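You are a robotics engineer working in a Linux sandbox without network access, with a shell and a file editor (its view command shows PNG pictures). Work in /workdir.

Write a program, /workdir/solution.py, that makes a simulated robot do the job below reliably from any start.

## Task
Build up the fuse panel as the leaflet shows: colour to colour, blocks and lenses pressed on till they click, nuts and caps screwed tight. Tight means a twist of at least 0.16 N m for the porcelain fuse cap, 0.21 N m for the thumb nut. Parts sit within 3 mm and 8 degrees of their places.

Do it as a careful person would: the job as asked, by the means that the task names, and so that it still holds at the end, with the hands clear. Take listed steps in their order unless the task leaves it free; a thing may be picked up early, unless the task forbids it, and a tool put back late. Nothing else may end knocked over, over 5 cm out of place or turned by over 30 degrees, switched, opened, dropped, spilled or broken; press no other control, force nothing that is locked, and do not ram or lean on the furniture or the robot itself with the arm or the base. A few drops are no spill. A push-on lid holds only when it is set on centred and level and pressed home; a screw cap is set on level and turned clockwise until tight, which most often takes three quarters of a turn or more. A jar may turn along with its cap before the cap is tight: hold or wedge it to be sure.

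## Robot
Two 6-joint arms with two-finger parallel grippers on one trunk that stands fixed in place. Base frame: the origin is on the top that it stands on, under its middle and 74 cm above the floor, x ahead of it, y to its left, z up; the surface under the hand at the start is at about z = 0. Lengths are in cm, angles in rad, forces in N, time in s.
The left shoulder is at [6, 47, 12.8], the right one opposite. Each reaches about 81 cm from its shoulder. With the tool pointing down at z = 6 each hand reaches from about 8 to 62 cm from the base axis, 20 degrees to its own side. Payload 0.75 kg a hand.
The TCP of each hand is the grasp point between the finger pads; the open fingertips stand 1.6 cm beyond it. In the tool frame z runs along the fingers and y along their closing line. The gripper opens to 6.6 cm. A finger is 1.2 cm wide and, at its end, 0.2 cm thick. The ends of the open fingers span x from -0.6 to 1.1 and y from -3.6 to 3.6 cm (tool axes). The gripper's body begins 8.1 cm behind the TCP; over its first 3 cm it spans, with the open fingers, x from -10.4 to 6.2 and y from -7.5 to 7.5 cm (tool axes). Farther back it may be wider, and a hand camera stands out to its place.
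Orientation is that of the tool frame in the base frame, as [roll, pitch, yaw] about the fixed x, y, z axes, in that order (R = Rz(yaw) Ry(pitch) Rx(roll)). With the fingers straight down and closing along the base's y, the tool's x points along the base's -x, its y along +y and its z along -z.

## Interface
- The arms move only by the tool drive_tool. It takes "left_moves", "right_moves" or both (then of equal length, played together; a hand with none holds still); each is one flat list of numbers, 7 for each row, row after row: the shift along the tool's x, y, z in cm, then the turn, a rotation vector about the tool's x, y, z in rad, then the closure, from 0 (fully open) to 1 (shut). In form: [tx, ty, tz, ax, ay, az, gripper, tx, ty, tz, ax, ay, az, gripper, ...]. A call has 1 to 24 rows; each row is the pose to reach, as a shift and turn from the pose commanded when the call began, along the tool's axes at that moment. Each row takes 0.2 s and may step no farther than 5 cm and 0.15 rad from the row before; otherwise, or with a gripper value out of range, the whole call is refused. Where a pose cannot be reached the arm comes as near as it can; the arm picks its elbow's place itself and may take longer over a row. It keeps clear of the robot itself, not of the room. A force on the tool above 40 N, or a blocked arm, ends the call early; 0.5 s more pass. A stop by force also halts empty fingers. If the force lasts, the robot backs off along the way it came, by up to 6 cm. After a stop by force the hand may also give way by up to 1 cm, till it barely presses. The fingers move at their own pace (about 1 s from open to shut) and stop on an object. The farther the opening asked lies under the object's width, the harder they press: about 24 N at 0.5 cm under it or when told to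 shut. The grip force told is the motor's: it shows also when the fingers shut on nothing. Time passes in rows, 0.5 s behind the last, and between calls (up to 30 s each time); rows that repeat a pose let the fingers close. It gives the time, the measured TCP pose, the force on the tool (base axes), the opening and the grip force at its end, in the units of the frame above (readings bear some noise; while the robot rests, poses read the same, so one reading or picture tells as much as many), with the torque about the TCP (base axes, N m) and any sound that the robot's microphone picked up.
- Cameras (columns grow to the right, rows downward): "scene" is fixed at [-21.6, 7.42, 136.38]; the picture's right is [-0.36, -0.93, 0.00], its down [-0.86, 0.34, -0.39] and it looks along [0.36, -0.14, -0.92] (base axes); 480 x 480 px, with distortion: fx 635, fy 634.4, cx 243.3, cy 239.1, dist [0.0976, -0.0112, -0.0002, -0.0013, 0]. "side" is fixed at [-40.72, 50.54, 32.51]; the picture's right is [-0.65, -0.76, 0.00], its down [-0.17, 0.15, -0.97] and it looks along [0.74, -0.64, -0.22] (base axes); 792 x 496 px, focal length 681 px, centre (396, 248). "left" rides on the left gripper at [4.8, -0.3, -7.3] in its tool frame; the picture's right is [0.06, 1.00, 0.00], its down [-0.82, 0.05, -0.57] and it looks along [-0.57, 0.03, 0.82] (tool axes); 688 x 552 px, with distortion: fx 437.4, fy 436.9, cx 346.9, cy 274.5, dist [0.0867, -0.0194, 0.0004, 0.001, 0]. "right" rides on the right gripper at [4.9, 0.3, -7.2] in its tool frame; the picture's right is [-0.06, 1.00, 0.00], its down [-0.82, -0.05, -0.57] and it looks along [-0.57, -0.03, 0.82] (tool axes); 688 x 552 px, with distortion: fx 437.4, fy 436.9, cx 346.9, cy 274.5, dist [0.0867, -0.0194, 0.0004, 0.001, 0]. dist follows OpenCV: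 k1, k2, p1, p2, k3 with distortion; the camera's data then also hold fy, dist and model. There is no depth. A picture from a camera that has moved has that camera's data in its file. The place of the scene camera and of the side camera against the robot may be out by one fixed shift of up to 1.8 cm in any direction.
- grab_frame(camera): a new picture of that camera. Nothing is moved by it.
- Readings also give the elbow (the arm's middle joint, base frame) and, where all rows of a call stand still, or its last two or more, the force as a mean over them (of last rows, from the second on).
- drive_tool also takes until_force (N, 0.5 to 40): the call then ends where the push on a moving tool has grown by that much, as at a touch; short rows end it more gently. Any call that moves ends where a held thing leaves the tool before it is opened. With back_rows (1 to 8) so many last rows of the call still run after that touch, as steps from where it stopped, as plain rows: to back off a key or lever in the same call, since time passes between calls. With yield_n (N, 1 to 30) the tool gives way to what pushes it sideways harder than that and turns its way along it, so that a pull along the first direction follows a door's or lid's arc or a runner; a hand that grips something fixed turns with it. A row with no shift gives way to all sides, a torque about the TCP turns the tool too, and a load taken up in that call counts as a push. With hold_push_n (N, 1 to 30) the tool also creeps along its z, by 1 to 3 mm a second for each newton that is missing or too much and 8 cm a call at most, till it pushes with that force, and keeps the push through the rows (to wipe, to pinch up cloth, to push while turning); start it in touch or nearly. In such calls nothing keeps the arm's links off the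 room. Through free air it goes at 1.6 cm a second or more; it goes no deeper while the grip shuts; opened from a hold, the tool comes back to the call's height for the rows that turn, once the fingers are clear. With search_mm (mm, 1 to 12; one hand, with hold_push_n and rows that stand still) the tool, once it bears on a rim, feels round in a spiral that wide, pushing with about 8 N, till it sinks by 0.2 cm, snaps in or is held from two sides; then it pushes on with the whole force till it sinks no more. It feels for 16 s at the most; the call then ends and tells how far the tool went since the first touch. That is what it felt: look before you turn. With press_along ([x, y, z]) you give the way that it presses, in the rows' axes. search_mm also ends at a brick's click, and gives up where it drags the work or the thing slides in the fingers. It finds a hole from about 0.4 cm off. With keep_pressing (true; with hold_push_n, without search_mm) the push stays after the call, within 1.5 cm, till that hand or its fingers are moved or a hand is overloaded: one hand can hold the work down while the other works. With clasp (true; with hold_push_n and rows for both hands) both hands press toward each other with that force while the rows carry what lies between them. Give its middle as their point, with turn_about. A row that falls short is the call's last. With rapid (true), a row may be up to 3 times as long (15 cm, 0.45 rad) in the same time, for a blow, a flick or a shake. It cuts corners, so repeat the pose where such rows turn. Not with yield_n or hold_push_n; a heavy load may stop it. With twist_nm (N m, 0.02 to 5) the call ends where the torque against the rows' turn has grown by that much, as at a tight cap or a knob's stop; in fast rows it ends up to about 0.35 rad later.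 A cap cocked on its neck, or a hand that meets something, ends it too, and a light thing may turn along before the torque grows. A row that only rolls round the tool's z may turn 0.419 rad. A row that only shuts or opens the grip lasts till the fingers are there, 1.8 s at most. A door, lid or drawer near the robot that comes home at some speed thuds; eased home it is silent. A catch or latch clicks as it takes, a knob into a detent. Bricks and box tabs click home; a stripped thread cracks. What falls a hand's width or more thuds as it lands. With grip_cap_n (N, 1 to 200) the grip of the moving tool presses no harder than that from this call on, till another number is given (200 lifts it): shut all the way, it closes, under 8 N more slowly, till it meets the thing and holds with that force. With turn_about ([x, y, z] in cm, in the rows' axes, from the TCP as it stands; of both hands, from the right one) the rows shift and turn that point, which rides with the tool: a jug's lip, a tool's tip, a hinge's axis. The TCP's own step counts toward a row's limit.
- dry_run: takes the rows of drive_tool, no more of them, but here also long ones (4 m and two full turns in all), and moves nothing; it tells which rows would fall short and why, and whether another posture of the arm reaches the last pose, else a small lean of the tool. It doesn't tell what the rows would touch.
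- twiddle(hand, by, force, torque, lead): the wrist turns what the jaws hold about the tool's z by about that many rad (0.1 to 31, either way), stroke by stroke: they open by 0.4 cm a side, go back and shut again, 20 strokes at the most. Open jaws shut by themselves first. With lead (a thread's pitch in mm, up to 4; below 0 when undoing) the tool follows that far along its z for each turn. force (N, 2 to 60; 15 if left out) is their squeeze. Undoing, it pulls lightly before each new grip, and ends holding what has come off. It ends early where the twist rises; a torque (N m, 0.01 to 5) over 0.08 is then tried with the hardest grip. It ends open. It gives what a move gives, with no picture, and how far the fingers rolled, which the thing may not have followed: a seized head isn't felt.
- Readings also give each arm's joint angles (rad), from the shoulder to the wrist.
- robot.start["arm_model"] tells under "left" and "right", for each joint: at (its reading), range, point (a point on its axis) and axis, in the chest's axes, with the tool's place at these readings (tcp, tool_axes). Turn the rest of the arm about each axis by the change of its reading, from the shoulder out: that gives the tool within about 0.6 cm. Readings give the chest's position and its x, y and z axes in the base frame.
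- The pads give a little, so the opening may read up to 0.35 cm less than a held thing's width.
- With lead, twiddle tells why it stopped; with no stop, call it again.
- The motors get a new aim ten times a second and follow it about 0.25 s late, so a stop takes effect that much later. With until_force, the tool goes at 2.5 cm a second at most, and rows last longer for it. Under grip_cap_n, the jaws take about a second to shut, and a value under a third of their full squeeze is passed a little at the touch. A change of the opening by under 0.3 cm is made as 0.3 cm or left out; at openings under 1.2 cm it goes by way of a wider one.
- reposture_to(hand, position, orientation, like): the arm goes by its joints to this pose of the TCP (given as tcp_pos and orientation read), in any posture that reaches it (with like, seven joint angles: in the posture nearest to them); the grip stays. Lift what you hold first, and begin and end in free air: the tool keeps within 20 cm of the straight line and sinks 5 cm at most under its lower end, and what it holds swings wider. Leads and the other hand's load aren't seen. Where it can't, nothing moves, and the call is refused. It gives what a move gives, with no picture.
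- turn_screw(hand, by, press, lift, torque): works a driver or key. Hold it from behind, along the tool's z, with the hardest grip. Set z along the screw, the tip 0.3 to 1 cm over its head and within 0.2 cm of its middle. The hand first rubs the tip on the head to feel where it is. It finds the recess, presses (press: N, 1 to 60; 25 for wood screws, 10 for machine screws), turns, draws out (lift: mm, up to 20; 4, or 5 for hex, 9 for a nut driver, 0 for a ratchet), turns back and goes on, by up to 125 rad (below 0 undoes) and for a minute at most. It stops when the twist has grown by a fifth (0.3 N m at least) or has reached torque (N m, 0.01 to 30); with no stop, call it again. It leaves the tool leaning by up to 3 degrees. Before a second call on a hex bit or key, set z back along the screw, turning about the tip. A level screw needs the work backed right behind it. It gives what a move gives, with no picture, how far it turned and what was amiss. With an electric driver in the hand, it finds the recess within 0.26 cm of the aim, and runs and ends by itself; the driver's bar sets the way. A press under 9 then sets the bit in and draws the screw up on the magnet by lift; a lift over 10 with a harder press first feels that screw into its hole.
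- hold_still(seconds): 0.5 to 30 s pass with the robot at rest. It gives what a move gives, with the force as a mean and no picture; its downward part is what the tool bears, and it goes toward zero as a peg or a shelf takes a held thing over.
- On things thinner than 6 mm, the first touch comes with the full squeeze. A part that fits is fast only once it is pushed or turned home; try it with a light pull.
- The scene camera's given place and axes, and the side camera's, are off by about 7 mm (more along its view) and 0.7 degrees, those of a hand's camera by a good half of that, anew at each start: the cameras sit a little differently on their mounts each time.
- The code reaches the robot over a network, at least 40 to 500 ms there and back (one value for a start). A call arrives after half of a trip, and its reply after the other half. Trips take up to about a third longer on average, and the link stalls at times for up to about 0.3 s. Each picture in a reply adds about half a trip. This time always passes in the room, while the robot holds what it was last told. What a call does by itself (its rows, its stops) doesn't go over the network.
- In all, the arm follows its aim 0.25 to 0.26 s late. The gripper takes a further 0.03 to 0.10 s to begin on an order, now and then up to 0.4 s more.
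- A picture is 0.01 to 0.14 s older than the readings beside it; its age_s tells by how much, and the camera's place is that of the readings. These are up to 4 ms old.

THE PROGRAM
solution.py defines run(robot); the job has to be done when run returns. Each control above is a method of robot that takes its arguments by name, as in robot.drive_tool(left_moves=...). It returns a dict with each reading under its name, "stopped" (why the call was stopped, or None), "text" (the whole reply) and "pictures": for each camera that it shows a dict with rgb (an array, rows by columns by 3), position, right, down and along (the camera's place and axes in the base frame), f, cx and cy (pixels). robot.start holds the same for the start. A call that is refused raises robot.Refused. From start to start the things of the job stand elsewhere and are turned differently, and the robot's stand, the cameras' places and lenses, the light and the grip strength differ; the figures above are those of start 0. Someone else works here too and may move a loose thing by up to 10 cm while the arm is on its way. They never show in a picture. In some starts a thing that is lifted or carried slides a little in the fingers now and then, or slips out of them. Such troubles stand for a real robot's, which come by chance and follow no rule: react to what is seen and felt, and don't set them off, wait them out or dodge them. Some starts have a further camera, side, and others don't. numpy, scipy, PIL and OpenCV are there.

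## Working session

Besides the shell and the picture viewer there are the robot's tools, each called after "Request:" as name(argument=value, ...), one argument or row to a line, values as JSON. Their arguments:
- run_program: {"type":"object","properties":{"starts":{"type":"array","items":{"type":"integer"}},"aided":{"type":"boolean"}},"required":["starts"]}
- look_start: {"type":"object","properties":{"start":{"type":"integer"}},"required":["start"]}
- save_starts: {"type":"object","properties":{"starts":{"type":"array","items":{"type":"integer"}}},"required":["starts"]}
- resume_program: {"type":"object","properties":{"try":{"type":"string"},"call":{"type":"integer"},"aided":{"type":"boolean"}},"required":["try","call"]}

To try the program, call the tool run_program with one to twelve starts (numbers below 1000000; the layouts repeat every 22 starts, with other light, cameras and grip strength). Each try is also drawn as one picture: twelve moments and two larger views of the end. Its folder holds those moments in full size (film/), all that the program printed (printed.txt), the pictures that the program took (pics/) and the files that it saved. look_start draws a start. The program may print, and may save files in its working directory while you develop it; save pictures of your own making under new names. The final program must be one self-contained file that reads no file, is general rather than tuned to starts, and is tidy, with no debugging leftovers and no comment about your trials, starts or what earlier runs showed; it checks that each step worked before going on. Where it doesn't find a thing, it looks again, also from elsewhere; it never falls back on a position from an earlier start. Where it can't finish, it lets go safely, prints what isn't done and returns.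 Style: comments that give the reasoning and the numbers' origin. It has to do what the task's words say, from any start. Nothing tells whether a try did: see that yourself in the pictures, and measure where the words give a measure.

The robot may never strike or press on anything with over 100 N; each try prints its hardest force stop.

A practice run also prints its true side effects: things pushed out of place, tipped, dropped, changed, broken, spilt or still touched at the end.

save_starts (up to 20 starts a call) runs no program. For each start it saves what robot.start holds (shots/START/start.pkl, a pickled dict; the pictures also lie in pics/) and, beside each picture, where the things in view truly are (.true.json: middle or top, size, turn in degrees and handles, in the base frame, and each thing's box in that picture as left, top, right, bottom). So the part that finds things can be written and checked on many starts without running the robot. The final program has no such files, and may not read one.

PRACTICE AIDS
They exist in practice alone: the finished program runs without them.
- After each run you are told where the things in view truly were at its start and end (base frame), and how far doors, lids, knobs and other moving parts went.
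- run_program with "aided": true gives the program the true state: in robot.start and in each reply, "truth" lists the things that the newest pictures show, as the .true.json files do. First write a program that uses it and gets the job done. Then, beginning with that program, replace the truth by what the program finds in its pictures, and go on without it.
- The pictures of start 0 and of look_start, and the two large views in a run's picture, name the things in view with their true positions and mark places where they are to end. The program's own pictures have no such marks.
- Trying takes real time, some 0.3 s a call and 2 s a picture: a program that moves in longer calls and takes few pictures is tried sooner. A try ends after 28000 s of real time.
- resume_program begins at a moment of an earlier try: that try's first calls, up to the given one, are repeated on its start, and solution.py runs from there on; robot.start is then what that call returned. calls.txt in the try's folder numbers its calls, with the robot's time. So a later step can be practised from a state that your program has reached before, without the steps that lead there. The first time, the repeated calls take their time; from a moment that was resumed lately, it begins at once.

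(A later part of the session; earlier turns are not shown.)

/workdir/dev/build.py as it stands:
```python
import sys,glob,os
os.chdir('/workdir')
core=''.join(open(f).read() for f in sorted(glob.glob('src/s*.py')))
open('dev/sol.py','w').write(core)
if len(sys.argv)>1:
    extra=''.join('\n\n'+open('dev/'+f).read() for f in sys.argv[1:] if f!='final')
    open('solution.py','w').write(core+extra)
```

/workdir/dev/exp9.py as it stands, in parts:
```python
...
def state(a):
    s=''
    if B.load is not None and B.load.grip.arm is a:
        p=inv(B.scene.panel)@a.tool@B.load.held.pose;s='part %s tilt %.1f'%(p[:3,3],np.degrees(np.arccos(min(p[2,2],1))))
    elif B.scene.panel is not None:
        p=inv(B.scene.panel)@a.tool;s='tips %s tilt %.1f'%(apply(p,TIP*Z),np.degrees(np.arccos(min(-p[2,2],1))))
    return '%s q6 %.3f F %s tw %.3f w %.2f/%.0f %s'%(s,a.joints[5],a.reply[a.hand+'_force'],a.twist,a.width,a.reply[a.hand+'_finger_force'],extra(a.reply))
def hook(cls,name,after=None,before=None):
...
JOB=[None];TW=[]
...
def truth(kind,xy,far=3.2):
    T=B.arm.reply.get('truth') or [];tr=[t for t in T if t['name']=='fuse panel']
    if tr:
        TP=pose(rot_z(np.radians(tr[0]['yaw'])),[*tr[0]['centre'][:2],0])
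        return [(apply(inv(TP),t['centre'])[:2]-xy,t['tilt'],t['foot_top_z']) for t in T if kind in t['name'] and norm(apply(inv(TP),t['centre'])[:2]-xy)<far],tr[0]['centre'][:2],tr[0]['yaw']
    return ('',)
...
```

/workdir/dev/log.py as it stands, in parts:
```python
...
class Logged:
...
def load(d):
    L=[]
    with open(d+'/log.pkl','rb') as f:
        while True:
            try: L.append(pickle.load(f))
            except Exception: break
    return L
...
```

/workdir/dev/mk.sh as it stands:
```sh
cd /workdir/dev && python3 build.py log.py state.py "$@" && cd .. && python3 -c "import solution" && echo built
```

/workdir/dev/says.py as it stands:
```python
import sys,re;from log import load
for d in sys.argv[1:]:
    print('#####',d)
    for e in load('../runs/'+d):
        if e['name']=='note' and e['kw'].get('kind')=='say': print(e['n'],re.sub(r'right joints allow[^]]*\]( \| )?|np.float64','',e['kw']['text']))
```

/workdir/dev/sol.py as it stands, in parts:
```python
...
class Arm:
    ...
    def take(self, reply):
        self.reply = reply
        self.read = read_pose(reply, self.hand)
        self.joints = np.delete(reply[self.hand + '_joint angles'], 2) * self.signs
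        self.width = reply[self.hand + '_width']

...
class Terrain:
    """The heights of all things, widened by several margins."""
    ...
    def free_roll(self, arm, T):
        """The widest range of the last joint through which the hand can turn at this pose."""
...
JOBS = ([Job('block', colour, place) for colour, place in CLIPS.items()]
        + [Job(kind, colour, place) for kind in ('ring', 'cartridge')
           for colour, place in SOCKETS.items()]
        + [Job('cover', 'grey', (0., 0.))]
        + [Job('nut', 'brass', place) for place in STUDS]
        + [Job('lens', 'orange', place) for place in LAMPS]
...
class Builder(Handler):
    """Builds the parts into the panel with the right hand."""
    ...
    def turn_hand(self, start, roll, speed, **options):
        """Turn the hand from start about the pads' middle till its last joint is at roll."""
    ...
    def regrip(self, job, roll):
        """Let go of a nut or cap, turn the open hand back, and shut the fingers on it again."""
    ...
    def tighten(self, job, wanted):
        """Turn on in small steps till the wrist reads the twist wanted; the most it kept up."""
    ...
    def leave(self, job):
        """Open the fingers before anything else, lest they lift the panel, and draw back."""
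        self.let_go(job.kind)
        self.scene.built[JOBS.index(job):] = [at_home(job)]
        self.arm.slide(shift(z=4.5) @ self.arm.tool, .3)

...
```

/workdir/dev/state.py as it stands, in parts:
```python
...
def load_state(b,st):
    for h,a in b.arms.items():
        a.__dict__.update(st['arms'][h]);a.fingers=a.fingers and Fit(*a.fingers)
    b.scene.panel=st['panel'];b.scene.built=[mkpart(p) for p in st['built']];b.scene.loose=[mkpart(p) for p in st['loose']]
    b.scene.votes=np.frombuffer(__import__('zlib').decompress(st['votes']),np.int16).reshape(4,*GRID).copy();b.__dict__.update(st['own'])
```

View /workdir/v/y1.png

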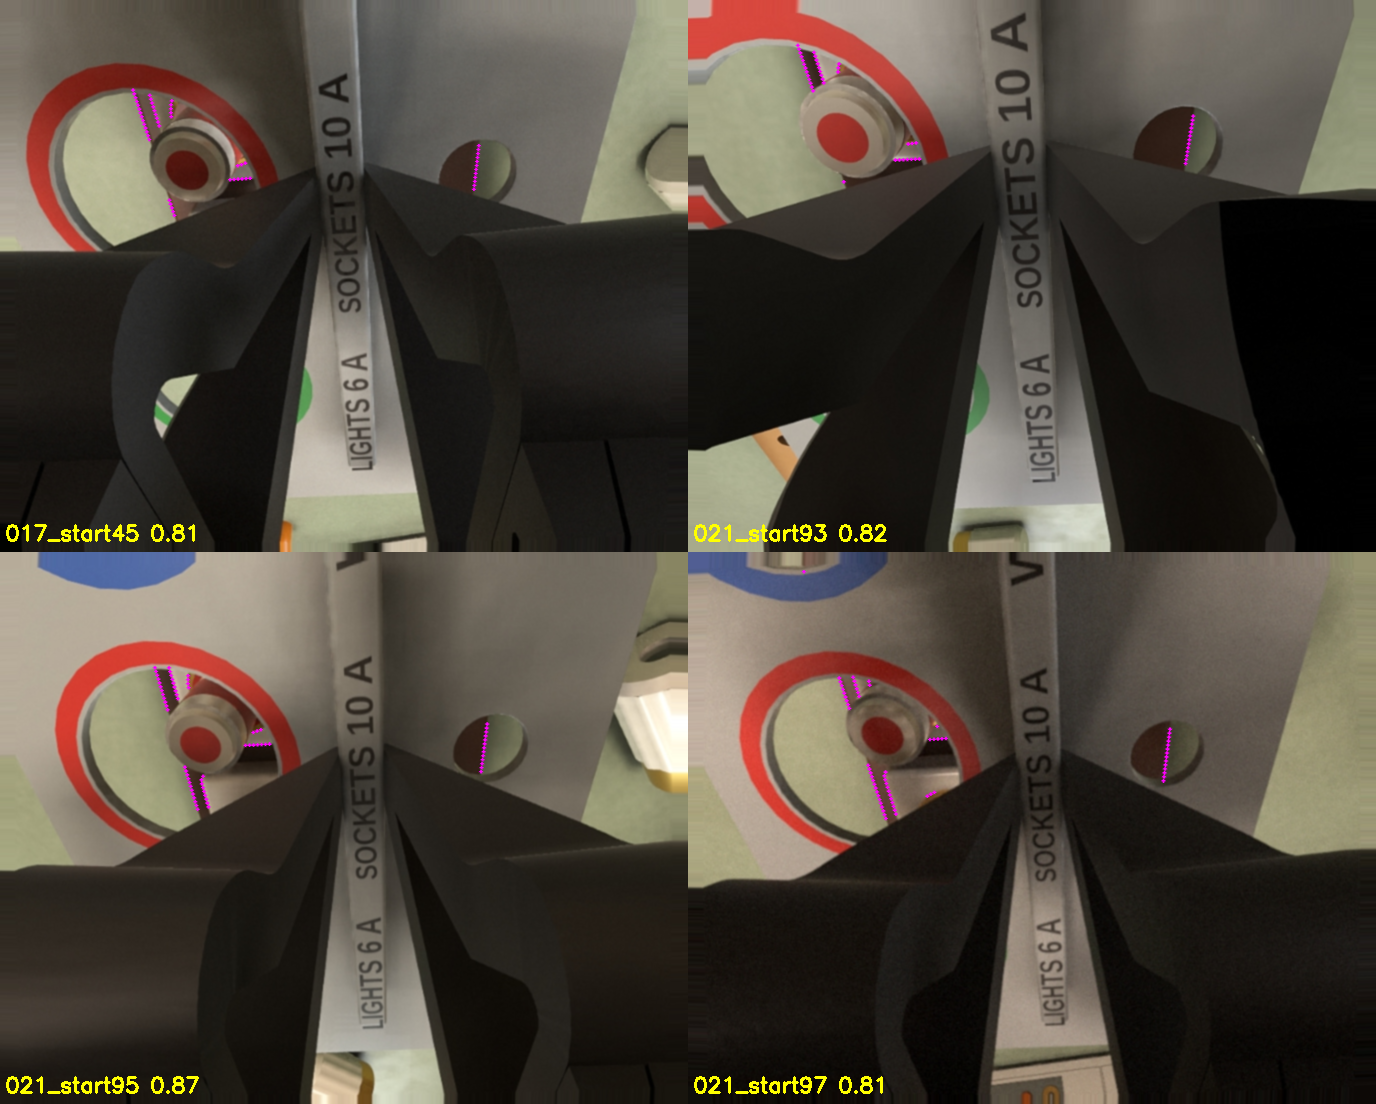

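```bash
cd /workdir; sed -n 1,3p runs/020_start97/calls.txt | cut -c1-200; sed -n 540,720p runs/020_start97/calls.txt | cut -c1-170
```

```text
1 2.1 s drive_tool
2 4.7 s drive_tool
3 5.0 s grab_frame
540 1154.9 s drive_tool
541 1159.7 s drive_tool
542 1161.6 s drive_tool
543 1163.0 s drive_tool
544 1164.4 s drive_tool
545 1165.8 s drive_tool
546 1167.2 s drive_tool
547 1173.6 s drive_tool
548 1178.5 s drive_tool
549 1181.3 s drive_tool
550 1183.1 s drive_tool
551 1184.3 s drive_tool
552 1189.1 s drive_tool
553 1194.0 s drive_tool
554 1196.0 s drive_tool
555 1197.4 s drive_tool
556 1198.8 s drive_tool
557 1200.2 s drive_tool
558 1207.8 s drive_tool
559 1212.7 s drive_tool
560 1215.4 s drive_tool
561 1217.2 s drive_tool
562 1219.2 s drive_tool
563 1224.0 s drive_tool
564 1228.8 s drive_tool
565 1230.8 s drive_tool
566 1232.2 s drive_tool
567 1233.6 s drive_tool
568 1235.0 s drive_tool
569 1236.2 s drive_tool
570 1244.2 s drive_tool
571 1249.0 s drive_tool
572 1251.8 s drive_tool
573 1253.5 s drive_tool
574 1255.6 s drive_tool
575 1260.4 s drive_tool
576 1265.2 s drive_tool
577 1267.1 s drive_tool
578 1268.5 s drive_tool
579 1269.9 s drive_tool
580 1271.3 s drive_tool
581 1272.7 s drive_tool
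582 1279.1 s drive_tool
583 1283.9 s drive_tool
584 1286.7 s drive_tool
585 1288.4 s drive_tool
586 1290.5 s drive_tool
587 1295.3 s drive_tool
588 1300.0 s drive_tool
589 1302.0 s drive_tool
590 1303.4 s drive_tool
591 1304.8 s drive_tool
592 1306.3 s drive_tool
593 1307.7 s drive_tool
594 1315.7 s drive_tool
595 1320.7 s drive_tool
596 1323.5 s drive_tool
597 1325.2 s drive_tool
598 1327.3 s drive_tool
599 1332.0 s drive_tool
600 1336.8 s drive_tool
601 1338.8 s drive_tool
602 1340.2 s drive_tool
603 1341.7 s drive_tool
604 1343.1 s drive_tool
605 1344.5 s drive_tool
606 1351.0 s drive_tool
607 1355.9 s drive_tool
608 1360.7 s drive_tool
609 1365.5 s drive_tool
610 1370.3 s drive_tool
611 1375.0 s drive_tool
612 1378.8 s drive_tool
613 1380.6 s drive_tool
614 1382.7 s drive_tool
615 1387.5 s drive_tool
616 1392.2 s drive_tool
617 1394.2 s drive_tool
618 1395.6 s drive_tool
619 1397.0 s drive_tool
620 1398.4 s drive_tool
621 1406.4 s drive_tool
622 1411.2 s drive_tool
623 1416.0 s drive_tool
624 1420.8 s drive_tool
625 1425.6 s drive_tool
626 1430.3 s drive_tool
627 1434.1 s drive_tool
628 1435.9 s drive_tool
629 1437.1 s drive_tool
630 1441.9 s drive_tool
631 1446.7 s drive_tool
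632 1448.7 s drive_tool
633 1450.0 s drive_tool
634 1458.1 s drive_tool
635 1462.9 s drive_tool
636 1467.7 s drive_tool
637 1472.4 s drive_tool
638 1477.2 s drive_tool
639 1482.1 s drive_tool
640 1487.1 s drive_tool
641 1488.9 s drive_tool
642 1490.9 s drive_tool
643 1495.7 s drive_tool
644 1500.5 s drive_tool
645 1502.5 s drive_tool
646 1503.9 s drive_tool
647 1505.2 s drive_tool
648 1506.6 s drive_tool
649 1513.1 s drive_tool
650 1517.8 s drive_tool
651 1522.6 s drive_tool
652 1527.4 s drive_tool
653 1532.2 s drive_tool
654 1537.0 s drive_tool
655 1541.2 s drive_tool
656 1543.0 s drive_tool
657 1544.3 s drive_tool
658 1549.1 s drive_tool
659 1554.1 s drive_tool
660 1556.1 s drive_tool
661 1557.5 s drive_tool
662 1558.9 s drive_tool
663 1560.3 s drive_tool
664 1567.1 s drive_tool
665 1571.9 s drive_tool
666 1576.7 s drive_tool
667 1581.5 s drive_tool
668 1586.2 s drive_tool
669 1591.8 s drive_tool
670 1596.0 s drive_tool
671 1597.8 s drive_tool
672 1599.0 s drive_tool
673 1603.8 s drive_tool
674 1608.6 s drive_tool
675 1610.5 s drive_tool
676 1612.0 s drive_tool
677 1613.4 s drive_tool
678 1614.8 s drive_tool
679 1621.6 s drive_tool
680 1626.4 s drive_tool
681 1631.2 s drive_tool
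682 1636.0 s drive_tool
683 1640.8 s drive_tool
684 1645.5 s drive_tool
685 1649.4 s drive_tool
686 1651.2 s drive_tool
687 1652.4 s drive_tool
688 1657.2 s drive_tool
689 1662.0 s drive_tool
690 1664.0 s drive_tool
691 1665.4 s drive_tool
692 1666.8 s drive_tool
693 1668.2 s drive_tool
694 1669.3 s drive_tool
695 1671.5 s drive_tool
696 1676.4 s drive_tool
697 1679.0 s drive_tool
698 1680.3 s drive_tool
699 1680.6 s grab_frame
700 1685.5 s drive_tool
701 1685.8 s grab_frame
702 1689.5 s drive_tool
703 1689.7 s grab_frame
704 1693.4 s drive_tool
705 1693.7 s grab_frame
706 1698.5 s drive_tool
707 1701.0 s drive_tool
708 1703.0 s drive_tool
709 1704.3 s drive_tool
710 1710.0 s drive_tool
711 1714.0 s drive_tool
712 1715.8 s drive_tool
713 1716.9 s drive_tool
714 1721.7 s drive_tool
715 1726.5 s drive_tool
716 1728.5 s drive_tool
717 1729.9 s drive_tool
718 1731.3 s drive_tool
719 1732.5 s drive_tool
720 1739.3 s drive_tool
```

```bash
cd /workdir/dev; python3 says.py 021_start97 | grep -n "@@\|nut\|stroke\|tighten\|hold" | sed -n 1,90p | cut -c1-260; cat state.py log.py
```

```text
2:93 survey [(12, (0.88)), (11, (0.87))] [ 19.83 -24.2    0.04] grey cover 0.89, orange lens 0.83, brass nut 0.96, orange lens 0.82, orange lens 0.83, brass nut 0.92, white cap 0.86, green cartridge 0.85, blue ring 0.78, green ring 0.93, red ring 0.84, red car
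3:93 @@ job ('block', 'blue') call 93 t 179.6
16:122 @@ install ('block', 'blue') call 122 t 262.0
31:140 @@ job ('block', 'green') call 140 t 295.4
44:168 @@ install ('block', 'green') call 168 t 349.6
58:185 @@ job ('ring', 'green') call 185 t 382.1
71:219 @@ install ('ring', 'green') call 219 t 448.3
82:230 @@ job ('ring', 'red') call 230 t 469.1
87:238 @@ install ('ring', 'red') call 238 t 483.3
99:255 @@ job ('ring', 'blue') call 255 t 530.3
104:262 @@ install ('ring', 'blue') call 262 t 542.2
115:276 @@ job ('cartridge', 'green') call 276 t 567.4
120:283 @@ install ('cartridge', 'green') call 283 t 579.0
135:301 @@ job ('cartridge', 'red') call 301 t 610.6
140:308 @@ install ('cartridge', 'red') call 308 t 623.2
158:324 @@ job ('cartridge', 'blue') call 324 t 653.7
163:332 @@ install ('cartridge', 'blue') call 332 t 667.3
178:345 @@ job ('cover', 'grey') call 345 t 692.1
183:353 @@ install ('cover', 'grey') call 353 t 705.2
194:365 @@ job ('nut', 'brass') call 365 t 727.9
195:365  choose brass nut cost 0.0 right tilt 0 None
196:367  inspect right brass nut [ 40.08 -44.06   0.85] 0.96 -> (array([-0.01, -0.  ,  0.03]), '0.98 up 1.0 top 0.0')
198:373  picked brass nut True
199:373 @@ install ('nut', 'brass') call 373 t 741.3
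205:383    stroke part [-10.76  -4.39   4.94] tilt 0.1 q6 2.798 F [-1.6, -2.8, 5.7] tw 0.070 w 2.69/32  
206:392    hold tips [-10.41  -4.06   4.87] tilt 0.1 q6 -2.824 F [-0.9, -1.2, 1.0] tw -0.012 w 2.75/32 
207:395    stroke tips [-10.65  -3.9    4.7 ] tilt 0.5 q6 2.815 F [-0.2, -0.4, 5.9] tw 0.083 w 2.69/31  
208:403    hold tips [-10.36  -4.     4.72] tilt 0.7 q6 -2.820 F [-2.2, -0.6, 0.2] tw 0.028 w 2.69/32 
209:406    stroke tips [-10.62  -3.84   4.56] tilt 0.7 q6 2.827 F [-2.1, -3.4, 5.0] tw 0.028 w 2.69/32  
210:413    hold tips [-10.45  -4.06   4.78] tilt 0.3 q6 -2.824 F [0.8, 2.7, 0.7] tw -0.032 w 2.69/32 
211:416    stroke tips [-10.64  -3.9    4.62] tilt 0.3 q6 2.820 F [-1.5, -1.0, 6.9] tw 0.073 w 2.69/32  
212:425    hold tips [-10.47  -4.12   4.71] tilt 0.1 q6 -2.822 F [0.6, 0.1, 0.7] tw -0.069 w 2.79/32 
213:428    stroke tips [-10.68  -3.99   4.54] tilt 0.1 q6 2.817 F [-1.3, -1.6, 4.7] tw 0.059 w 2.69/32  
214:437    hold tips [-10.39  -4.04   4.72] tilt 0.4 q6 -2.824 F [-2.1, 0.3, 1.5] tw -0.022 w 2.69/32 
215:440    stroke tips [-10.61  -3.88   4.57] tilt 0.4 q6 2.813 F [-1.1, -1.6, 4.9] tw 0.069 w 2.69/32  
216:448    hold tips [-10.49  -4.11   4.74] tilt 0.5 q6 -2.819 F [-2.7, -1.6, 0.6] tw -0.001 w 2.69/32 
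217:455    stroke tips [-10.75  -3.93   4.6 ] tilt 0.9 q6 2.562 F [-0.3, 0.1, 1.5] tw -0.215 w 2.69/32 STOP 7 torque grew by the amount asked 
218:462    hold tips [-11.08  -4.1    4.63] tilt 0.1 q6 1.319 F [1.5, 2.3, 1.3] tw -0.028 w 2.89/32 
219:477    tighten False 0.26 0.28 0.25 0.26 0.26 0.24 0.19 0.19 0.12 0.16 0.12 0.05 0.08 0.04 0.03 -0.05 tips [-10.92  -4.09   4.66] tilt 0.4 q6 1.691 F [1.4, 2.3, 0.1] tw -0.054 w 2.72/32 
220:485    hold tips [-10.52  -4.05   4.8 ] tilt 0.3 q6 -2.819 F [0.4, 1.3, -0.3] tw 0.033 w 2.79/32 
221:486    stroke tips [-10.53  -4.05   4.8 ] tilt 0.2 q6 -2.813 F [0.7, -0.3, 0.1] tw -0.009 w 2.75/32 STOP 3 torque grew by the amount asked 
222:488    tighten True 0.48 0.47 0.49 tips [-10.52  -4.06   4.8 ] tilt 0.2 q6 -2.786 F [-0.1, -0.9, 0.3] tw 0.489 w 2.75/32 
223:490  fasten nut False -> True
224:492  seated nut [ 0.08 -0.15 -0.09] tilt 0.6 q 0.74 True truth ('',)
225:492 @@ job ('nut', 'brass') call 492 t 1052.8
226:492  choose brass nut cost 0.0 right tilt 0 None
227:495  inspect right brass nut [ 31.6  -49.23   0.85] 0.92 -> (array([-0.11,  0.03,  0.03]), '0.98 up 1.0 top 0.0')
229:500  picked brass nut True
230:500 @@ install ('nut', 'brass') call 500 t 1069.5
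236:512    stroke part [10.84 -4.2   4.93] tilt 0.6 q6 2.819 F [0.0, -2.0, 3.1] tw -0.003 w 2.69/32  
237:520    hold tips [10.92 -3.98  4.85] tilt 0.4 q6 -2.827 F [-0.7, 0.7, 0.9] tw 0.033 w 2.79/32 
238:523    stroke tips [10.77 -4.07  4.67] tilt 1.0 q6 2.812 F [-0.7, -1.7, 2.4] tw 0.039 w 2.69/32  
239:530    hold tips [10.98 -3.82  4.77] tilt 0.4 q6 -2.820 F [-0.2, 2.6, 0.9] tw 0.055 w 2.69/32 
240:533    stroke tips [10.7  -3.85  4.61] tilt 0.3 q6 2.834 F [-1.8, -4.5, 8.9] tw -0.033 w 2.69/32  
241:539    hold tips [10.95 -3.83  4.67] tilt 0.5 q6 -2.819 F [-1.7, 3.0, -0.3] tw -0.011 w 2.79/32 
242:542    stroke tips [10.68 -3.85  4.52] tilt 0.5 q6 2.817 F [-2.0, -4.6, 5.8] tw 0.065 w 2.69/32  
243:551    hold tips [11.   -3.72  4.73] tilt 0.6 q6 -2.826 F [-1.0, 0.4, -0.3] tw 0.010 w 2.69/32 
244:554    stroke tips [10.65 -3.74  4.56] tilt 0.4 q6 2.826 F [-0.1, -1.0, 6.4] tw 0.028 w 2.69/32  
245:563    hold tips [10.97 -3.85  4.84] tilt 0.2 q6 -2.827 F [0.0, -0.9, 0.1] tw 0.011 w 2.82/32 
246:566    stroke tips [10.73 -3.9   4.69] tilt 0.4 q6 2.819 F [1.1, 0.5, 5.6] tw 0.046 w 2.69/32  
247:575    hold tips [11.02 -3.69  4.72] tilt 0.4 q6 -2.827 F [-0.6, -2.0, 0.2] tw 0.058 w 2.69/32 
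248:582    stroke tips [10.5  -3.79  4.51] tilt 0.4 q6 2.543 F [0.3, 1.6, 1.2] tw -0.087 w 2.69/32 STOP 7 torque grew by the amount asked 
249:588    hold tips [10.48 -4.34  4.73] tilt 0.3 q6 1.318 F [0.4, 1.6, 2.1] tw -0.014 w 2.89/32 
250:602    tighten False 0.26 0.26 0.24 0.27 0.20 0.14 0.19 0.09 0.16 0.08 0.07 -0.02 0.01 -0.06 0.09 tips [10.4  -4.2   4.71] tilt 0.0 q6 1.665 F [0.3, -0.3, 1.9] tw 0.088 w 2.72/32 
251:610    hold tips [11.   -3.86  4.86] tilt 0.1 q6 -2.820 F [-1.1, 0.9, 0.8] tw 0.031 w 2.82/32 
252:611    stroke tips [10.99 -3.89  4.85] tilt 0.1 q6 -2.801 F [0.4, 1.7, 0.9] tw -0.110 w 2.82/32 STOP 3 torque grew by the amount asked 
253:615    tighten True 0.47 0.21 0.33 0.47 0.46 tips [11.01 -3.88  4.85] tilt 0.3 q6 -2.735 F [1.6, 2.4, 0.8] tw 0.461 w 2.86/32 
254:617  fasten nut False -> True
255:619  seated nut [ 0.02 -0.09 -0.02] tilt 0.2 q 0.69 True truth ('',)
256:619 @@ job ('lens', 'orange') call 619 t 1380.6
261:628 @@ install ('lens', 'orange') call 628 t 1399.9
273:644 @@ job ('lens', 'orange') call 644 t 1430.8
278:652 @@ install ('lens', 'orange') call 652 t 1448.2
293:665 @@ job ('lens', 'orange') call 665 t 1474.3
306:692 @@ install ('lens', 'orange') call 692 t 1522.7
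318:704 @@ job ('cap', 'white') call 704 t 1546.5
336:743 @@ install ('cap', 'white') call 743 t 1638.1
349:766    stroke part [-6.52  2.79  3.59] tilt 0.2 q6 2.918 F [-1.2, -3.8, 5.5] tw 0.004 w 3.98/30  
350:774    hold tips [-6.19  3.1   7.03] tilt 0.4 q6 -2.812 F [-1.6, -1.2, -0.2] tw 0.127 w 4.01/32 
351:777    stroke tips [-6.37  3.21  6.73] tilt 0.8 q6 2.813 F [-4.9, -3.0, 10.4] tw 0.097 w 3.98/31  
352:784    hold tips [-6.15  3.11  7.09] tilt 0.6 q6 -2.836 F [-3.3, -0.7, 0.3] tw -0.042 w 4.08/32 
353:787    stroke tips [-6.32  3.25  6.75] tilt 0.6 q6 2.820 F [-1.6, -0.9, 4.7] tw -0.009 w 4.08/31  
354:794    hold tips [-6.14  3.14  6.89] tilt 0.3 q6 -2.827 F [-0.2, 2.1, 0.7] tw -0.019 w 4.11/32 
355:798    stroke tips [-6.85  2.55  6.67] tilt 0.5 q6 0.248 F [-2.2, 0.1, -0.4] tw -0.344 w 3.98/28 STOP 14 torque grew by the amount asked 
356:801    tighten True 0.34 0.21 0.35 0.33 tips [-6.84  2.55  6.67] tilt 0.5 q6 0.250 F [2.9, 1.0, 2.9] tw 0.327 w 3.98/29 
359:805 @@ job ('cap', 'white') call 805 t 1819.2
378:852 @@ install ('cap', 'white') call 852 t 1927.5
384:859    stroke part [0.02 2.77 3.9 ] tilt 0.4 q6 2.787 F [-1.7, 0.3, 6.6] tw 0.061 w 3.98/32  
385:868    hold tips [0.29 3.18 7.  ] tilt 0.4 q6 -2.822 F [1.3, 2.2, 0.1] tw -0.007 w 4.05/32 
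386:871    stroke tips [0.07 3.29 6.68] tilt 0.3 q6 2.822 F [-1.1, -1.8, 5.5] tw 0.057 w 4.05/31  
def dump_state(b,label):
    d={k:v for k,v in b.__dict__.items() if k not in('robot','arms','scene','arm','load')}
    part=lambda p:dict(p.__dict__)
    st=dict(arms={h:{k:(tuple(v) if k=='fingers' and v is not None else v) for k,v in a.__dict__.items() if k not in('robot','reply')} for h,a in b.arms.items()},
        panel=b.scene.panel,built=[part(p) for p in b.scene.built],loose=[part(p) for p in b.scene.loose],votes=__import__('zlib').compress(b.scene.votes.tobytes(),1),
        own={k:v for k,v in d.items() if isinstance(v,(int,float,str,np.ndarray))})
    b.robot.note(kind='state',label=label,state=st);return st
def mkpart(p): return Part(**{('top' if k=='screws' else k):v for k,v in p.items()})
def load_state(b,st):
    for h,a in b.arms.items():
        a.__dict__.update(st['arms'][h]);a.fingers=a.fingers and Fit(*a.fingers)
    b.scene.panel=st['panel'];b.scene.built=[mkpart(p) for p in st['built']];b.scene.loose=[mkpart(p) for p in st['loose']]
    b.scene.votes=np.frombuffer(__import__('zlib').decompress(st['votes']),np.int16).reshape(4,*GRID).copy();b.__dict__.update(st['own'])
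import pickle,time,cv2
class Logged:
    def __init__(s,robot):
        s.r=robot;s.Refused=robot.Refused;s.start=robot.start;s.n=0;s.f=open('log.pkl','wb');s.t0=time.time()
        s.dump('start',{},robot.start)
    def dump(s,name,kw,r):
        d={k:v for k,v in r.items() if k!='pictures'};d['pictures']={}
        for c,p in r.get('pictures',{}).items():
            d['pictures'][c]={k:v for k,v in p.items() if k!='rgb'}
            d['pictures'][c]['jpg']=cv2.imencode('.jpg',p['rgb'][:,:,::-1],[cv2.IMWRITE_JPEG_QUALITY,96,cv2.IMWRITE_JPEG_SAMPLING_FACTOR,cv2.IMWRITE_JPEG_SAMPLING_FACTOR_444])[1].tobytes()
        pickle.dump(dict(n=s.n,name=name,kw=kw,r=d,t=time.time()-s.t0),s.f);s.f.flush()
    def note(s,**kw): pickle.dump(dict(n=s.n,name='note',kw=kw,r={'pictures':{}},t=time.time()-s.t0),s.f);s.f.flush()
    def __getattr__(s,name):
        def call(**kw):
            r=getattr(s.r,name)(**kw);s.n+=1;s.dump(name,kw,r);return r
        return call
def load(d):
    L=[]
    with open(d+'/log.pkl','rb') as f:
        while True:
            try: L.append(pickle.load(f))
            except Exception: break
    return L
def rgb(p):
    import numpy as np
    return cv2.imdecode(np.frombuffer(p['jpg'],np.uint8),1)[:,:,::-1].copy()
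```

```bash
cd /workdir/dev; ls ../states | grep "^1069\.\|^1052\.\|^179\.6"; cat > t20.py <<'EOF'
def nut():
    T=B.arm.reply.get('truth') or [];tr=[t for t in T if t['name']=='fuse panel']
    return truth('nut',np.array(JOBS[10].place))[0],[{k:v for k,v in t.items() if k in('yaw','centre')} for t in T if 'nut' in t['name'] or t['name']=='fuse panel']
def run(robot):
    global B
    robot=Logged(robot)
    try:
        r=robot.start;st=pickle.load(open(glob.glob('/workdir/states/1069.5_*.pkl')[0],'rb'))
        r['pictures']={h:dict(right=X,down=Y,along=Z,position=Z) for h in('left','right')}
        B=Builder(robot);load_state(B,st)
        for a in B.arms.values(): a.take(r)
        job=JOBS[10];JOB[0]=job;arm=B.arm;arm.opening=0
        print(job,state(arm),nut());print(r.get('truth'))
        hook(Arm,'drive',lambda s,r,*a,**k:print('  ',state(s),s.reply['right_torque'],nut()))
        first,last=Terrain(B.scene).free_roll(arm,arm.tool);print(first,last)
        for _ in range(2):
            with suppress(Slipped):
                print('->',B.turn_hand(arm.tool,last,.3,hold_push_n=3,twist_nm=.168) is False)
            B.regrip(job,first)
        print(B.tighten(job,.395))
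        B.leave(job)
    except Exception: print(traceback.format_exc()[-900:])
EOF
sh mk.sh exp9.py t20.py
```

```text
1052.8_30.78_-22.16.pkl
1069.5_31.71_-49.42.pkl
179.6_30.22_-42.65.pkl
built
```

Request:
resume_program(
  try="020_start97",
  call=605,
  aided=true,
)

```text
start 97: the program ran to its end; ended at 1472 s after 45 calls; force stops 0; side effects: none; picture: runs/022_start97/film.png
truly, at the start (base frame, cm): fuse panel middle [19.7, -24.3, 3.0], turned 171.0 degrees; cover plate middle [44.5, -25.2, 0.9], turned -90.0 degrees; green gauge ring middle [54.8, 2.3, 0.9], turned 172.0 degrees; green fuse cartridge middle [9.4, -11.5, 2.4], turned -176.0 degrees; red gauge ring middle [36.8, -0.3, 0.9], turned -44.0 degrees; red fuse cartridge middle [19.7, 6.9, 2.4], turned 85.0 degrees; blue gauge ring middle [36.2, -6.5, 0.9], turned 116.0 degrees; blue fuse cartridge middle [25.5, 2.2, 2.4], turned 38.0 degrees; blue terminal block middle [45.4, -54.8, 0.8], turned -88.0 degrees; green terminal block middle [20.7, -38.8, 0.8], turned 164.0 degrees; thumb nut middle [40.0, -44.1, 0.8], turned 125.0 degrees; thumb nut middle [31.6, -49.3, 0.8], turned 101.0 degrees; lamp lens middle [47.0, -44.1, 1.1], turned 12.0 degrees; lamp lens middle [18.1, -53.7, 1.1], turned 10.0 degrees; lamp lens middle [23.7, -48.3, 1.1], turned 71.0 degrees; porcelain fuse cap middle [12.6, -1.6, 2.1], turned 128.0 degrees
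truly, at the end (base frame, cm): fuse panel middle [19.7, -24.2, 3.0], turned 171.0 degrees; cover plate middle [19.7, -24.3, 4.9], turned 171.0 degrees; green gauge ring middle [25.7, -28.2, 4.0], turned 121.0 degrees; green fuse cartridge middle [25.7, -28.2, 5.9], turned 179.0 degrees; red gauge ring middle [19.2, -27.3, 4.0], turned -160.0 degrees; red fuse cartridge middle [19.2, -27.3, 5.9], turned -46.0 degrees; blue gauge ring middle [12.8, -26.2, 4.0], turned 170.0 degrees; blue fuse cartridge middle [12.8, -26.0, 5.9], turned 32.0 degrees; blue terminal block middle [30.0, -28.5, 2.6], turned 171.0 degrees; green terminal block middle [8.6, -25.1, 2.6], turned 171.0 degrees; thumb nut middle [31.0, -21.8, 5.2], turned -107.0 degrees; thumb nut middle [9.8, -18.4, 5.2], turned 163.0 degrees; lamp lens middle [47.0, -44.1, 1.1], turned 12.0 degrees; lamp lens middle [18.1, -53.7, 1.1], turned 10.0 degrees; lamp lens middle [23.7, -48.3, 1.1], turned 71.0 degrees; porcelain fuse cap middle [12.6, -1.6, 2.1], turned 128.0 degrees
9])], [{'centre': [19.7, -24.2, 3.0], 'yaw': 171.0}, {'centre': [31.0, -21.8, 5.2], 'yaw': -107.0}, {'centre': [9.8, -18.4, 5.2], 'yaw': 171.0}])
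   tips [11.08 -3.8   4.73] tilt 0.4 q6 -2.646 F [-0.6, -0.5, 0.4] tw 0.062 w 2.69/32  [-0.07, 0.0, 0.06] ([(array([-0.11,  0.02]), 180, [4.4, 5.9])], [{'centre': [19.7, -24.2, 3.0], 'yaw': 171.0}, {'centre': [31.0, -21.8, 5.2], 'yaw': -107.0}, {'centre': [9.8, -18.4, 5.2], 'yaw': 170.0}])
   tips [11.1  -3.8   4.73] tilt 0.4 q6 -2.628 F [-0.1, -0.2, 0.1] tw 0.041 w 2.69/32  [-0.05, 0.01, 0.04] ([(array([-0.11,  0.02]), 180, [4.4, 5.9])], [{'centre': [19.7, -24.2, 3.0], 'yaw': 171.0}, {'centre': [31.0, -21.8, 5.2], 'yaw': -107.0}, {'centre': [9.8, -18.4, 5.2], 'yaw': 169.0}])
   tips [11.11 -3.83  4.74] tilt 0.4 q6 -2.601 F [-0.6, -0.6, 0.0] tw 0.061 w 2.69/32  [-0.06, 0.0, 0.06] ([(array([-0.11,  0.02]), 180, [4.4, 5.9])], [{'centre': [19.7, -24.2, 3.0], 'yaw': 171.0}, {'centre': [31.0, -21.8, 5.2], 'yaw': -107.0}, {'centre': [9.8, -18.4, 5.2], 'yaw': 167.0}])
   tips [11.12 -3.84  4.74] tilt 0.4 q6 -2.574 F [-0.3, -2.0, 0.4] tw 0.051 w 2.69/31  [-0.03, 0.01, 0.05] ([(array([-0.11,  0.02]), 180, [4.4, 5.9])], [{'centre': [19.7, -24.2, 3.0], 'yaw': 171.0}, {'centre': [31.0, -21.8, 5.2], 'yaw': -107.0}, {'centre': [9.8, -18.4, 5.2], 'yaw': 165.0}])
   tips [11.13 -3.86  4.74] tilt 0.3 q6 -2.548 F [-1.0, 0.2, -0.2] tw 0.121 w 2.69/32  [-0.06, -0.03, 0.12] ([(array([-0.11,  0.02]), 180, [4.4, 5.9])], [{'centre': [19.7, -24.2, 3.0], 'yaw': 171.0}, {'centre': [31.0, -21.8, 5.2], 'yaw': -107.0}, {'centre': [9.8, -18.4, 5.2], 'yaw': 164.0}])
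   tips [11.14 -3.88  4.74] tilt 0.3 q6 -2.531 F [-1.9, -1.7, -0.4] tw 0.080 w 2.69/32  [0.0, 0.0, 0.08] ([(array([-0.11,  0.02]), 180, [4.4, 5.9])], [{'centre': [19.7, -24.2, 3.0], 'yaw': 171.0}, {'centre': [31.0, -21.8, 5.2], 'yaw': -107.0}, {'centre': [9.8, -18.4, 5.2], 'yaw': 163.0}])
0.10044642516613171
   tips [11.11 -3.89  4.74] tilt 0.3 q6 -2.529 F [-0.9, -1.2, 0.5] tw 0.032 w 4.28/0  [-0.06, 0.06, 0.03] ([(array([-0.11,  0.02]), 180, [4.4, 5.9])], [{'centre': [19.7, -24.2, 3.0], 'yaw': 171.0}, {'centre': [31.0, -21.8, 5.2], 'yaw': -107.0}, {'centre': [9.8, -18.4, 5.2], 'yaw': 163.0}])
   tips [11.04 -3.85  8.93] tilt 0.7 q6 -2.513 F [-1.4, 0.5, -0.7] tw -0.060 w 4.28/0  [-0.04, -0.04, -0.06] ([(array([-0.11,  0.02]), 180, [4.4, 5.9])], [{'centre': [19.7, -24.2, 3.0], 'yaw': 171.0}, {'centre': [31.0, -21.8, 5.2], 'yaw': -107.0}, {'centre': [9.8, -18.4, 5.2], 'yaw': 163.0}])
```

```bash
cd /workdir; cat runs/022_start97/printed.txt | sed -e "s/\[{'centre': \[19.*-107.0}, //" | cut -c1-330
```

```text
Job(kind='nut', colour='brass', place=(10.8, -4.2)) tips [10.94 -3.98  4.72] tilt 0.7 q6 -2.819 F [-0.2, -1.2, -0.4] tw 0.019 w 2.69/32  ([(array([-0.1 , -0.08]), 180, [4.4, 5.9])], {'centre': [9.8, -18.3, 5.2], 'yaw': 90.0}])
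[{'name': 'fuse panel', 'centre': [19.7, -24.2, 3.0], 'size': [26.0, 13.6, 6.0], 'yaw': 171.0, 'tilt': 0, 'foot_top_z': [0.0, 6.0]}, {'name': 'cover plate', 'centre': [19.7, -24.3, 4.9], 'size': [26.0, 13.6, 1.7], 'yaw': 171.0, 'tilt': 0, 'foot_top_z': [4.0, 5.7]}, {'name': 'green gauge ring', 'centre': [25.7, -28.2, 4.0], 'size
-2.8586034363599198 2.8013965636400804
   tips [11.26 -4.3   4.59] tilt 0.6 q6 -1.984 F [0.6, -2.4, 9.9] tw 0.134 w 2.69/32  [-0.14, 0.08, 0.13] ([(array([-0.  , -0.06]), 180, [4.4, 5.9])], {'centre': [9.7, -18.3, 5.2], 'yaw': 41.0}])
   tips [11.32 -4.74  4.59] tilt 0.7 q6 -1.138 F [-1.0, -0.7, 2.8] tw 0.060 w 2.69/32  [0.0, -0.07, 0.06] ([(array([-0.  , -0.06]), 180, [4.4, 5.9])], {'centre': [9.7, -18.3, 5.2], 'yaw': -8.0}])
   tips [11.   -5.04  4.55] tilt 0.9 q6 -0.286 F [-0.4, -0.5, 3.9] tw 0.101 w 2.69/32  [-0.06, 0.01, 0.1] ([(array([-0.  , -0.06]), 180, [4.4, 5.9])], {'centre': [9.7, -18.3, 5.2], 'yaw': -57.0}])
   tips [10.59 -4.88  4.55] tilt 1.5 q6 0.574 F [1.4, 1.5, 6.5] tw 0.042 w 2.69/32  [-0.08, 0.02, 0.04] ([(array([-0.02,  0.04]), 180, [4.4, 5.9])], {'centre': [9.7, -18.4, 5.2], 'yaw': -106.0}])
   tips [10.25 -4.57  4.52] tilt 1.2 q6 1.436 F [0.5, 3.6, 5.2] tw 0.088 w 2.69/32  [0.05, -0.04, 0.09] ([(array([-0.11,  0.02]), 180, [4.4, 5.9])], {'centre': [9.8, -18.4, 5.2], 'yaw': -156.0}])
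   tips [10.38 -4.19  4.54] tilt 1.1 q6 2.306 F [1.4, 0.7, 10.4] tw 0.106 w 2.69/32  [-0.13, 0.15, 0.1] ([(array([-0.02,  0.04]), 180, [4.4, 5.9])], {'centre': [9.7, -18.4, 5.2], 'yaw': 155.0}])
   tips [10.67 -4.    4.51] tilt 0.7 q6 2.833 F [-0.8, -3.6, 3.9] tw 0.018 w 2.69/32  [0.07, 0.08, 0.02] ([(array([-0.02,  0.04]), 180, [4.4, 5.9])], {'centre': [9.7, -18.4, 5.2], 'yaw': 125.0}])
-> False
   tips [10.67 -4.    4.51] tilt 0.7 q6 2.833 F [0.1, -2.0, 3.9] tw 0.008 w 2.69/32  [0.07, 0.05, 0.01] ([(array([-0.02,  0.04]), 180, [4.4, 5.9])], {'centre': [9.7, -18.4, 5.2], 'yaw': 125.0}])
   tips [10.66 -4.04  4.51] tilt 0.7 q6 2.833 F [0.1, 1.0, 1.6] tw -0.027 w 4.28/0  [-0.06, 0.03, -0.03] ([(array([-0.02,  0.04]), 180, [4.4, 5.9])], {'centre': [9.7, -18.4, 5.2], 'yaw': 125.0}])
   tips [10.79 -4.29  4.56] tilt 1.0 q6 0.321 F [-0.4, -4.2, -2.5] tw -0.052 w 4.28/0  [0.06, -0.02, -0.05] ([(array([-0.02,  0.04]), 180, [4.4, 5.9])], {'centre': [9.7, -18.4, 5.2], 'yaw': 125.0}])
   tips [11.01 -3.79  4.65] tilt 0.7 q6 -2.379 F [-0.6, 2.4, -0.6] tw -0.092 w 4.28/0  [0.09, 0.0, -0.09] ([(array([-0.02,  0.04]), 180, [4.4, 5.9])], {'centre': [9.7, -18.4, 5.2], 'yaw': 125.0}])
   tips [10.98 -3.81  4.68] tilt 0.5 q6 -2.829 F [-0.5, 2.3, 0.1] tw -0.057 w 4.28/0  [-0.07, 0.07, -0.06] ([(array([-0.02,  0.04]), 180, [4.4, 5.9])], {'centre': [9.7, -18.4, 5.2], 'yaw': 125.0}])
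   tips [10.91 -3.74  4.67] tilt 0.7 q6 -2.822 F [0.5, -0.7, -1.8] tw 0.039 w 4.28/0  [0.07, 0.04, 0.04] ([(array([-0.02,  0.04]), 180, [4.4, 5.9])], {'centre': [9.7, -18.4, 5.2], 'yaw': 125.0}])
   tips [10.79 -3.86  4.77] tilt 0.4 q6 -2.822 F [-0.3, 0.5, 0.0] tw 0.008 w 4.28/0  [0.07, 0.01, 0.01] ([(array([-0.02,  0.04]), 180, [4.4, 5.9])], {'centre': [9.7, -18.4, 5.2], 'yaw': 125.0}])
   tips [10.89 -3.96  4.79] tilt 0.1 q6 -2.826 F [0.5, 1.6, 0.9] tw -0.048 w 4.28/0  [-0.07, -0.02, -0.05] ([(array([-0.02,  0.04]), 180, [4.4, 5.9])], {'centre': [9.7, -18.4, 5.2], 'yaw': 125.0}])
   tips [10.93 -3.91  4.78] tilt 0.2 q6 -2.826 F [-0.8, 0.1, -0.6] tw -0.002 w 2.69/32  [0.08, 0.04, 0.0] ([(array([-0.1 , -0.08]), 180, [4.4, 5.9])], {'centre': [9.8, -18.3, 5.2], 'yaw': 135.0}])
   tips [11.32 -4.2   4.73] tilt 0.1 q6 -1.981 F [-1.3, -6.7, 5.2] tw 0.137 w 2.69/32  [0.12, -0.02, 0.14] ([(array([-0.11,  0.02]), 180, [4.4, 5.9])], {'centre': [9.8, -18.4, 5.2], 'yaw': 87.0}])
   tips [11.38 -4.67  4.72] tilt 0.5 q6 -1.122 F [-0.3, -1.5, 6.1] tw 0.094 w 2.69/32  [-0.15, 0.13, 0.09] ([(array([-0.02,  0.04]), 180, [4.4, 5.9])], {'centre': [9.7, -18.4, 5.2], 'yaw': 38.0}])
   tips [11.01 -5.    4.71] tilt 0.9 q6 -0.269 F [-1.0, 1.3, 6.3] tw 0.093 w 2.69/32  [-0.1, 0.02, 0.09] ([(array([-0.02,  0.04]), 180, [4.4, 5.9])], {'centre': [9.7, -18.4, 5.2], 'yaw': -12.0}])
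   tips [10.59 -4.99  4.66] tilt 0.7 q6 0.581 F [-0.6, 4.6, 0.6] tw 0.089 w 2.69/32  [0.02, -0.08, 0.09] ([(array([-0.02,  0.04]), 180, [4.4, 5.9])], {'centre': [9.7, -18.4, 5.2], 'yaw': -61.0}])
   tips [10.22 -4.55  4.63] tilt 0.9 q6 1.440 F [1.4, 6.2, 4.6] tw 0.049 w 2.69/32  [0.03, 0.04, 0.05] ([(array([-0.02,  0.04]), 180, [4.4, 5.9])], {'centre': [9.7, -18.4, 5.2], 'yaw': -111.0}])
   tips [10.43 -4.12  4.62] tilt 0.5 q6 2.288 F [2.5, 1.0, 4.3] tw 0.106 w 2.69/32  [0.09, -0.15, 0.11] ([(array([ 0.1 , -0.05]), 180, [4.4, 5.9])], {'centre': [9.6, -18.3, 5.2], 'yaw': -160.0}])
   tips [10.67 -3.92  4.58] tilt 0.2 q6 2.831 F [-1.1, -3.3, 6.9] tw 0.038 w 2.69/32  [0.09, 0.04, 0.04] ([(array([ 0.1 , -0.05]), 180, [4.4, 5.9])], {'centre': [9.6, -18.3, 5.2], 'yaw': 170.0}])
-> False
   tips [10.67 -3.92  4.58] tilt 0.2 q6 2.831 F [0.5, -0.5, 2.1] tw 0.029 w 2.69/32  [0.06, 0.06, 0.03] ([(array([ 0.1 , -0.05]), 180, [4.4, 5.9])], {'centre': [9.6, -18.3, 5.2], 'yaw': 170.0}])
   tips [10.67 -3.91  4.57] tilt 0.2 q6 2.831 F [-0.1, 0.0, 0.2] tw 0.028 w 4.28/0  [0.07, 0.03, 0.03] ([(array([ 0.1 , -0.05]), 180, [4.4, 5.9])], {'centre': [9.6, -18.3, 5.2], 'yaw': 170.0}])
   tips [10.8  -4.29  4.65] tilt 0.9 q6 0.328 F [0.0, -5.2, -0.8] tw -0.089 w 4.28/0  [0.01, 0.06, -0.09] ([(array([ 0.1 , -0.05]), 180, [4.4, 5.9])], {'centre': [9.6, -18.3, 5.2], 'yaw': 170.0}])
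   tips [11.05 -3.85  4.81] tilt 0.4 q6 -2.379 F [-0.1, 3.8, -0.9] tw -0.078 w 4.28/0  [-0.05, 0.02, -0.08] ([(array([ 0.1 , -0.05]), 180, [4.4, 5.9])], {'centre': [9.6, -18.3, 5.2], 'yaw': 170.0}])
   tips [10.96 -3.78  4.77] tilt 0.5 q6 -2.829 F [-0.4, 0.0, -1.3] tw -0.001 w 4.28/0  [0.07, 0.02, 0.0] ([(array([ 0.1 , -0.05]), 180, [4.4, 5.9])], {'centre': [9.6, -18.3, 5.2], 'yaw': 170.0}])
   tips [10.92 -3.79  4.78] tilt 0.4 q6 -2.826 F [1.1, -0.5, -0.1] tw 0.033 w 4.28/0  [-0.08, 0.05, 0.03] ([(array([ 0.1 , -0.05]), 180, [4.4, 5.9])], {'centre': [9.6, -18.3, 5.2], 'yaw': 170.0}])
   tips [10.89 -3.86  4.75] tilt 0.3 q6 -2.819 F [0.4, -0.4, 0.7] tw 0.082 w 4.28/0  [-0.06, 0.0, 0.08] ([(array([ 0.1 , -0.05]), 180, [4.4, 5.9])], {'centre': [9.6, -18.3, 5.2], 'yaw': 170.0}])
   tips [10.98 -3.83  4.74] tilt 0.4 q6 -2.819 F [0.5, 0.4, 3.0] tw 0.095 w 2.69/32  [-0.16, 0.06, 0.09] ([(array([-0.  , -0.06]), 180, [4.4, 5.9])], {'centre': [9.7, -18.3, 5.2], 'yaw': 180.0}])
   tips [10.99 -3.83  4.73] tilt 0.3 q6 -2.796 F [-1.4, -1.3, 0.4] tw 0.090 w 2.69/32  [0.01, 0.05, 0.09] ([(array([-0.  , -0.06]), 180, [4.4, 5.9])], {'centre': [9.7, -18.3, 5.2], 'yaw': 178.0}])
   tips [11.   -3.83  4.73] tilt 0.4 q6 -2.773 F [-0.4, -0.9, 1.0] tw 0.031 w 2.69/32  [0.02, 0.08, 0.03] ([(array([-0.  , -0.06]), 180, [4.4, 5.9])], {'centre': [9.7, -18.3, 5.2], 'yaw': 177.0}])
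   tips [11.01 -3.82  4.74] tilt 0.4 q6 -2.745 F [-1.0, -1.5, 1.6] tw 0.071 w 2.69/32  [0.02, 0.09, 0.07] ([(array([-0.1 , -0.08]), 180, [4.4, 5.9])], {'centre': [9.8, -18.3, 5.2], 'yaw': 175.0}])
   tips [11.02 -3.82  4.74] tilt 0.4 q6 -2.724 F [0.6, -1.1, 1.5] tw 0.091 w 2.69/32  [0.02, 0.07, 0.09] ([(array([-0.1 , -0.08]), 180, [4.4, 5.9])], {'centre': [9.8, -18.3, 5.2], 'yaw': 174.0}])
   tips [11.03 -3.82  4.74] tilt 0.3 q6 -2.695 F [-0.8, 1.5, 0.8] tw 0.052 w 2.69/32  [-0.05, 0.06, 0.05] ([(array([-0.1 , -0.08]), 180, [4.4, 5.9])], {'centre': [9.8, -18.3, 5.2], 'yaw': 173.0}])
   tips [11.06 -3.81  4.73] tilt 0.4 q6 -2.676 F [-1.2, -0.5, 0.4] tw 0.091 w 2.69/32  [-0.03, 0.04, 0.09] ([(array([-0.11,  0.02]), 180, [4.4, 5.9])], {'centre': [9.8, -18.4, 5.2], 'yaw': 171.0}])
   tips [11.08 -3.8   4.73] tilt 0.4 q6 -2.646 F [-0.6, -0.5, 0.4] tw 0.062 w 2.69/32  [-0.07, 0.0, 0.06] ([(array([-0.11,  0.02]), 180, [4.4, 5.9])], {'centre': [9.8, -18.4, 5.2], 'yaw': 170.0}])
   tips [11.1  -3.8   4.73] tilt 0.4 q6 -2.628 F [-0.1, -0.2, 0.1] tw 0.041 w 2.69/32  [-0.05, 0.01, 0.04] ([(array([-0.11,  0.02]), 180, [4.4, 5.9])], {'centre': [9.8, -18.4, 5.2], 'yaw': 169.0}])
   tips [11.11 -3.83  4.74] tilt 0.4 q6 -2.601 F [-0.6, -0.6, 0.0] tw 0.061 w 2.69/32  [-0.06, 0.0, 0.06] ([(array([-0.11,  0.02]), 180, [4.4, 5.9])], {'centre': [9.8, -18.4, 5.2], 'yaw': 167.0}])
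   tips [11.12 -3.84  4.74] tilt 0.4 q6 -2.574 F [-0.3, -2.0, 0.4] tw 0.051 w 2.69/31  [-0.03, 0.01, 0.05] ([(array([-0.11,  0.02]), 180, [4.4, 5.9])], {'centre': [9.8, -18.4, 5.2], 'yaw': 165.0}])
   tips [11.13 -3.86  4.74] tilt 0.3 q6 -2.548 F [-1.0, 0.2, -0.2] tw 0.121 w 2.69/32  [-0.06, -0.03, 0.12] ([(array([-0.11,  0.02]), 180, [4.4, 5.9])], {'centre': [9.8, -18.4, 5.2], 'yaw': 164.0}])
   tips [11.14 -3.88  4.74] tilt 0.3 q6 -2.531 F [-1.9, -1.7, -0.4] tw 0.080 w 2.69/32  [0.0, 0.0, 0.08] ([(array([-0.11,  0.02]), 180, [4.4, 5.9])], {'centre': [9.8, -18.4, 5.2], 'yaw': 163.0}])
0.10044642516613171
   tips [11.11 -3.89  4.74] tilt 0.3 q6 -2.529 F [-0.9, -1.2, 0.5] tw 0.032 w 4.28/0  [-0.06, 0.06, 0.03] ([(array([-0.11,  0.02]), 180, [4.4, 5.9])], {'centre': [9.8, -18.4, 5.2], 'yaw': 163.0}])
   tips [11.04 -3.85  8.93] tilt 0.7 q6 -2.513 F [-1.4, 0.5, -0.7] tw -0.060 w 4.28/0  [-0.04, -0.04, -0.06] ([(array([-0.11,  0.02]), 180, [4.4, 5.9])], {'centre': [9.8, -18.4, 5.2], 'yaw': 163.0}])
```

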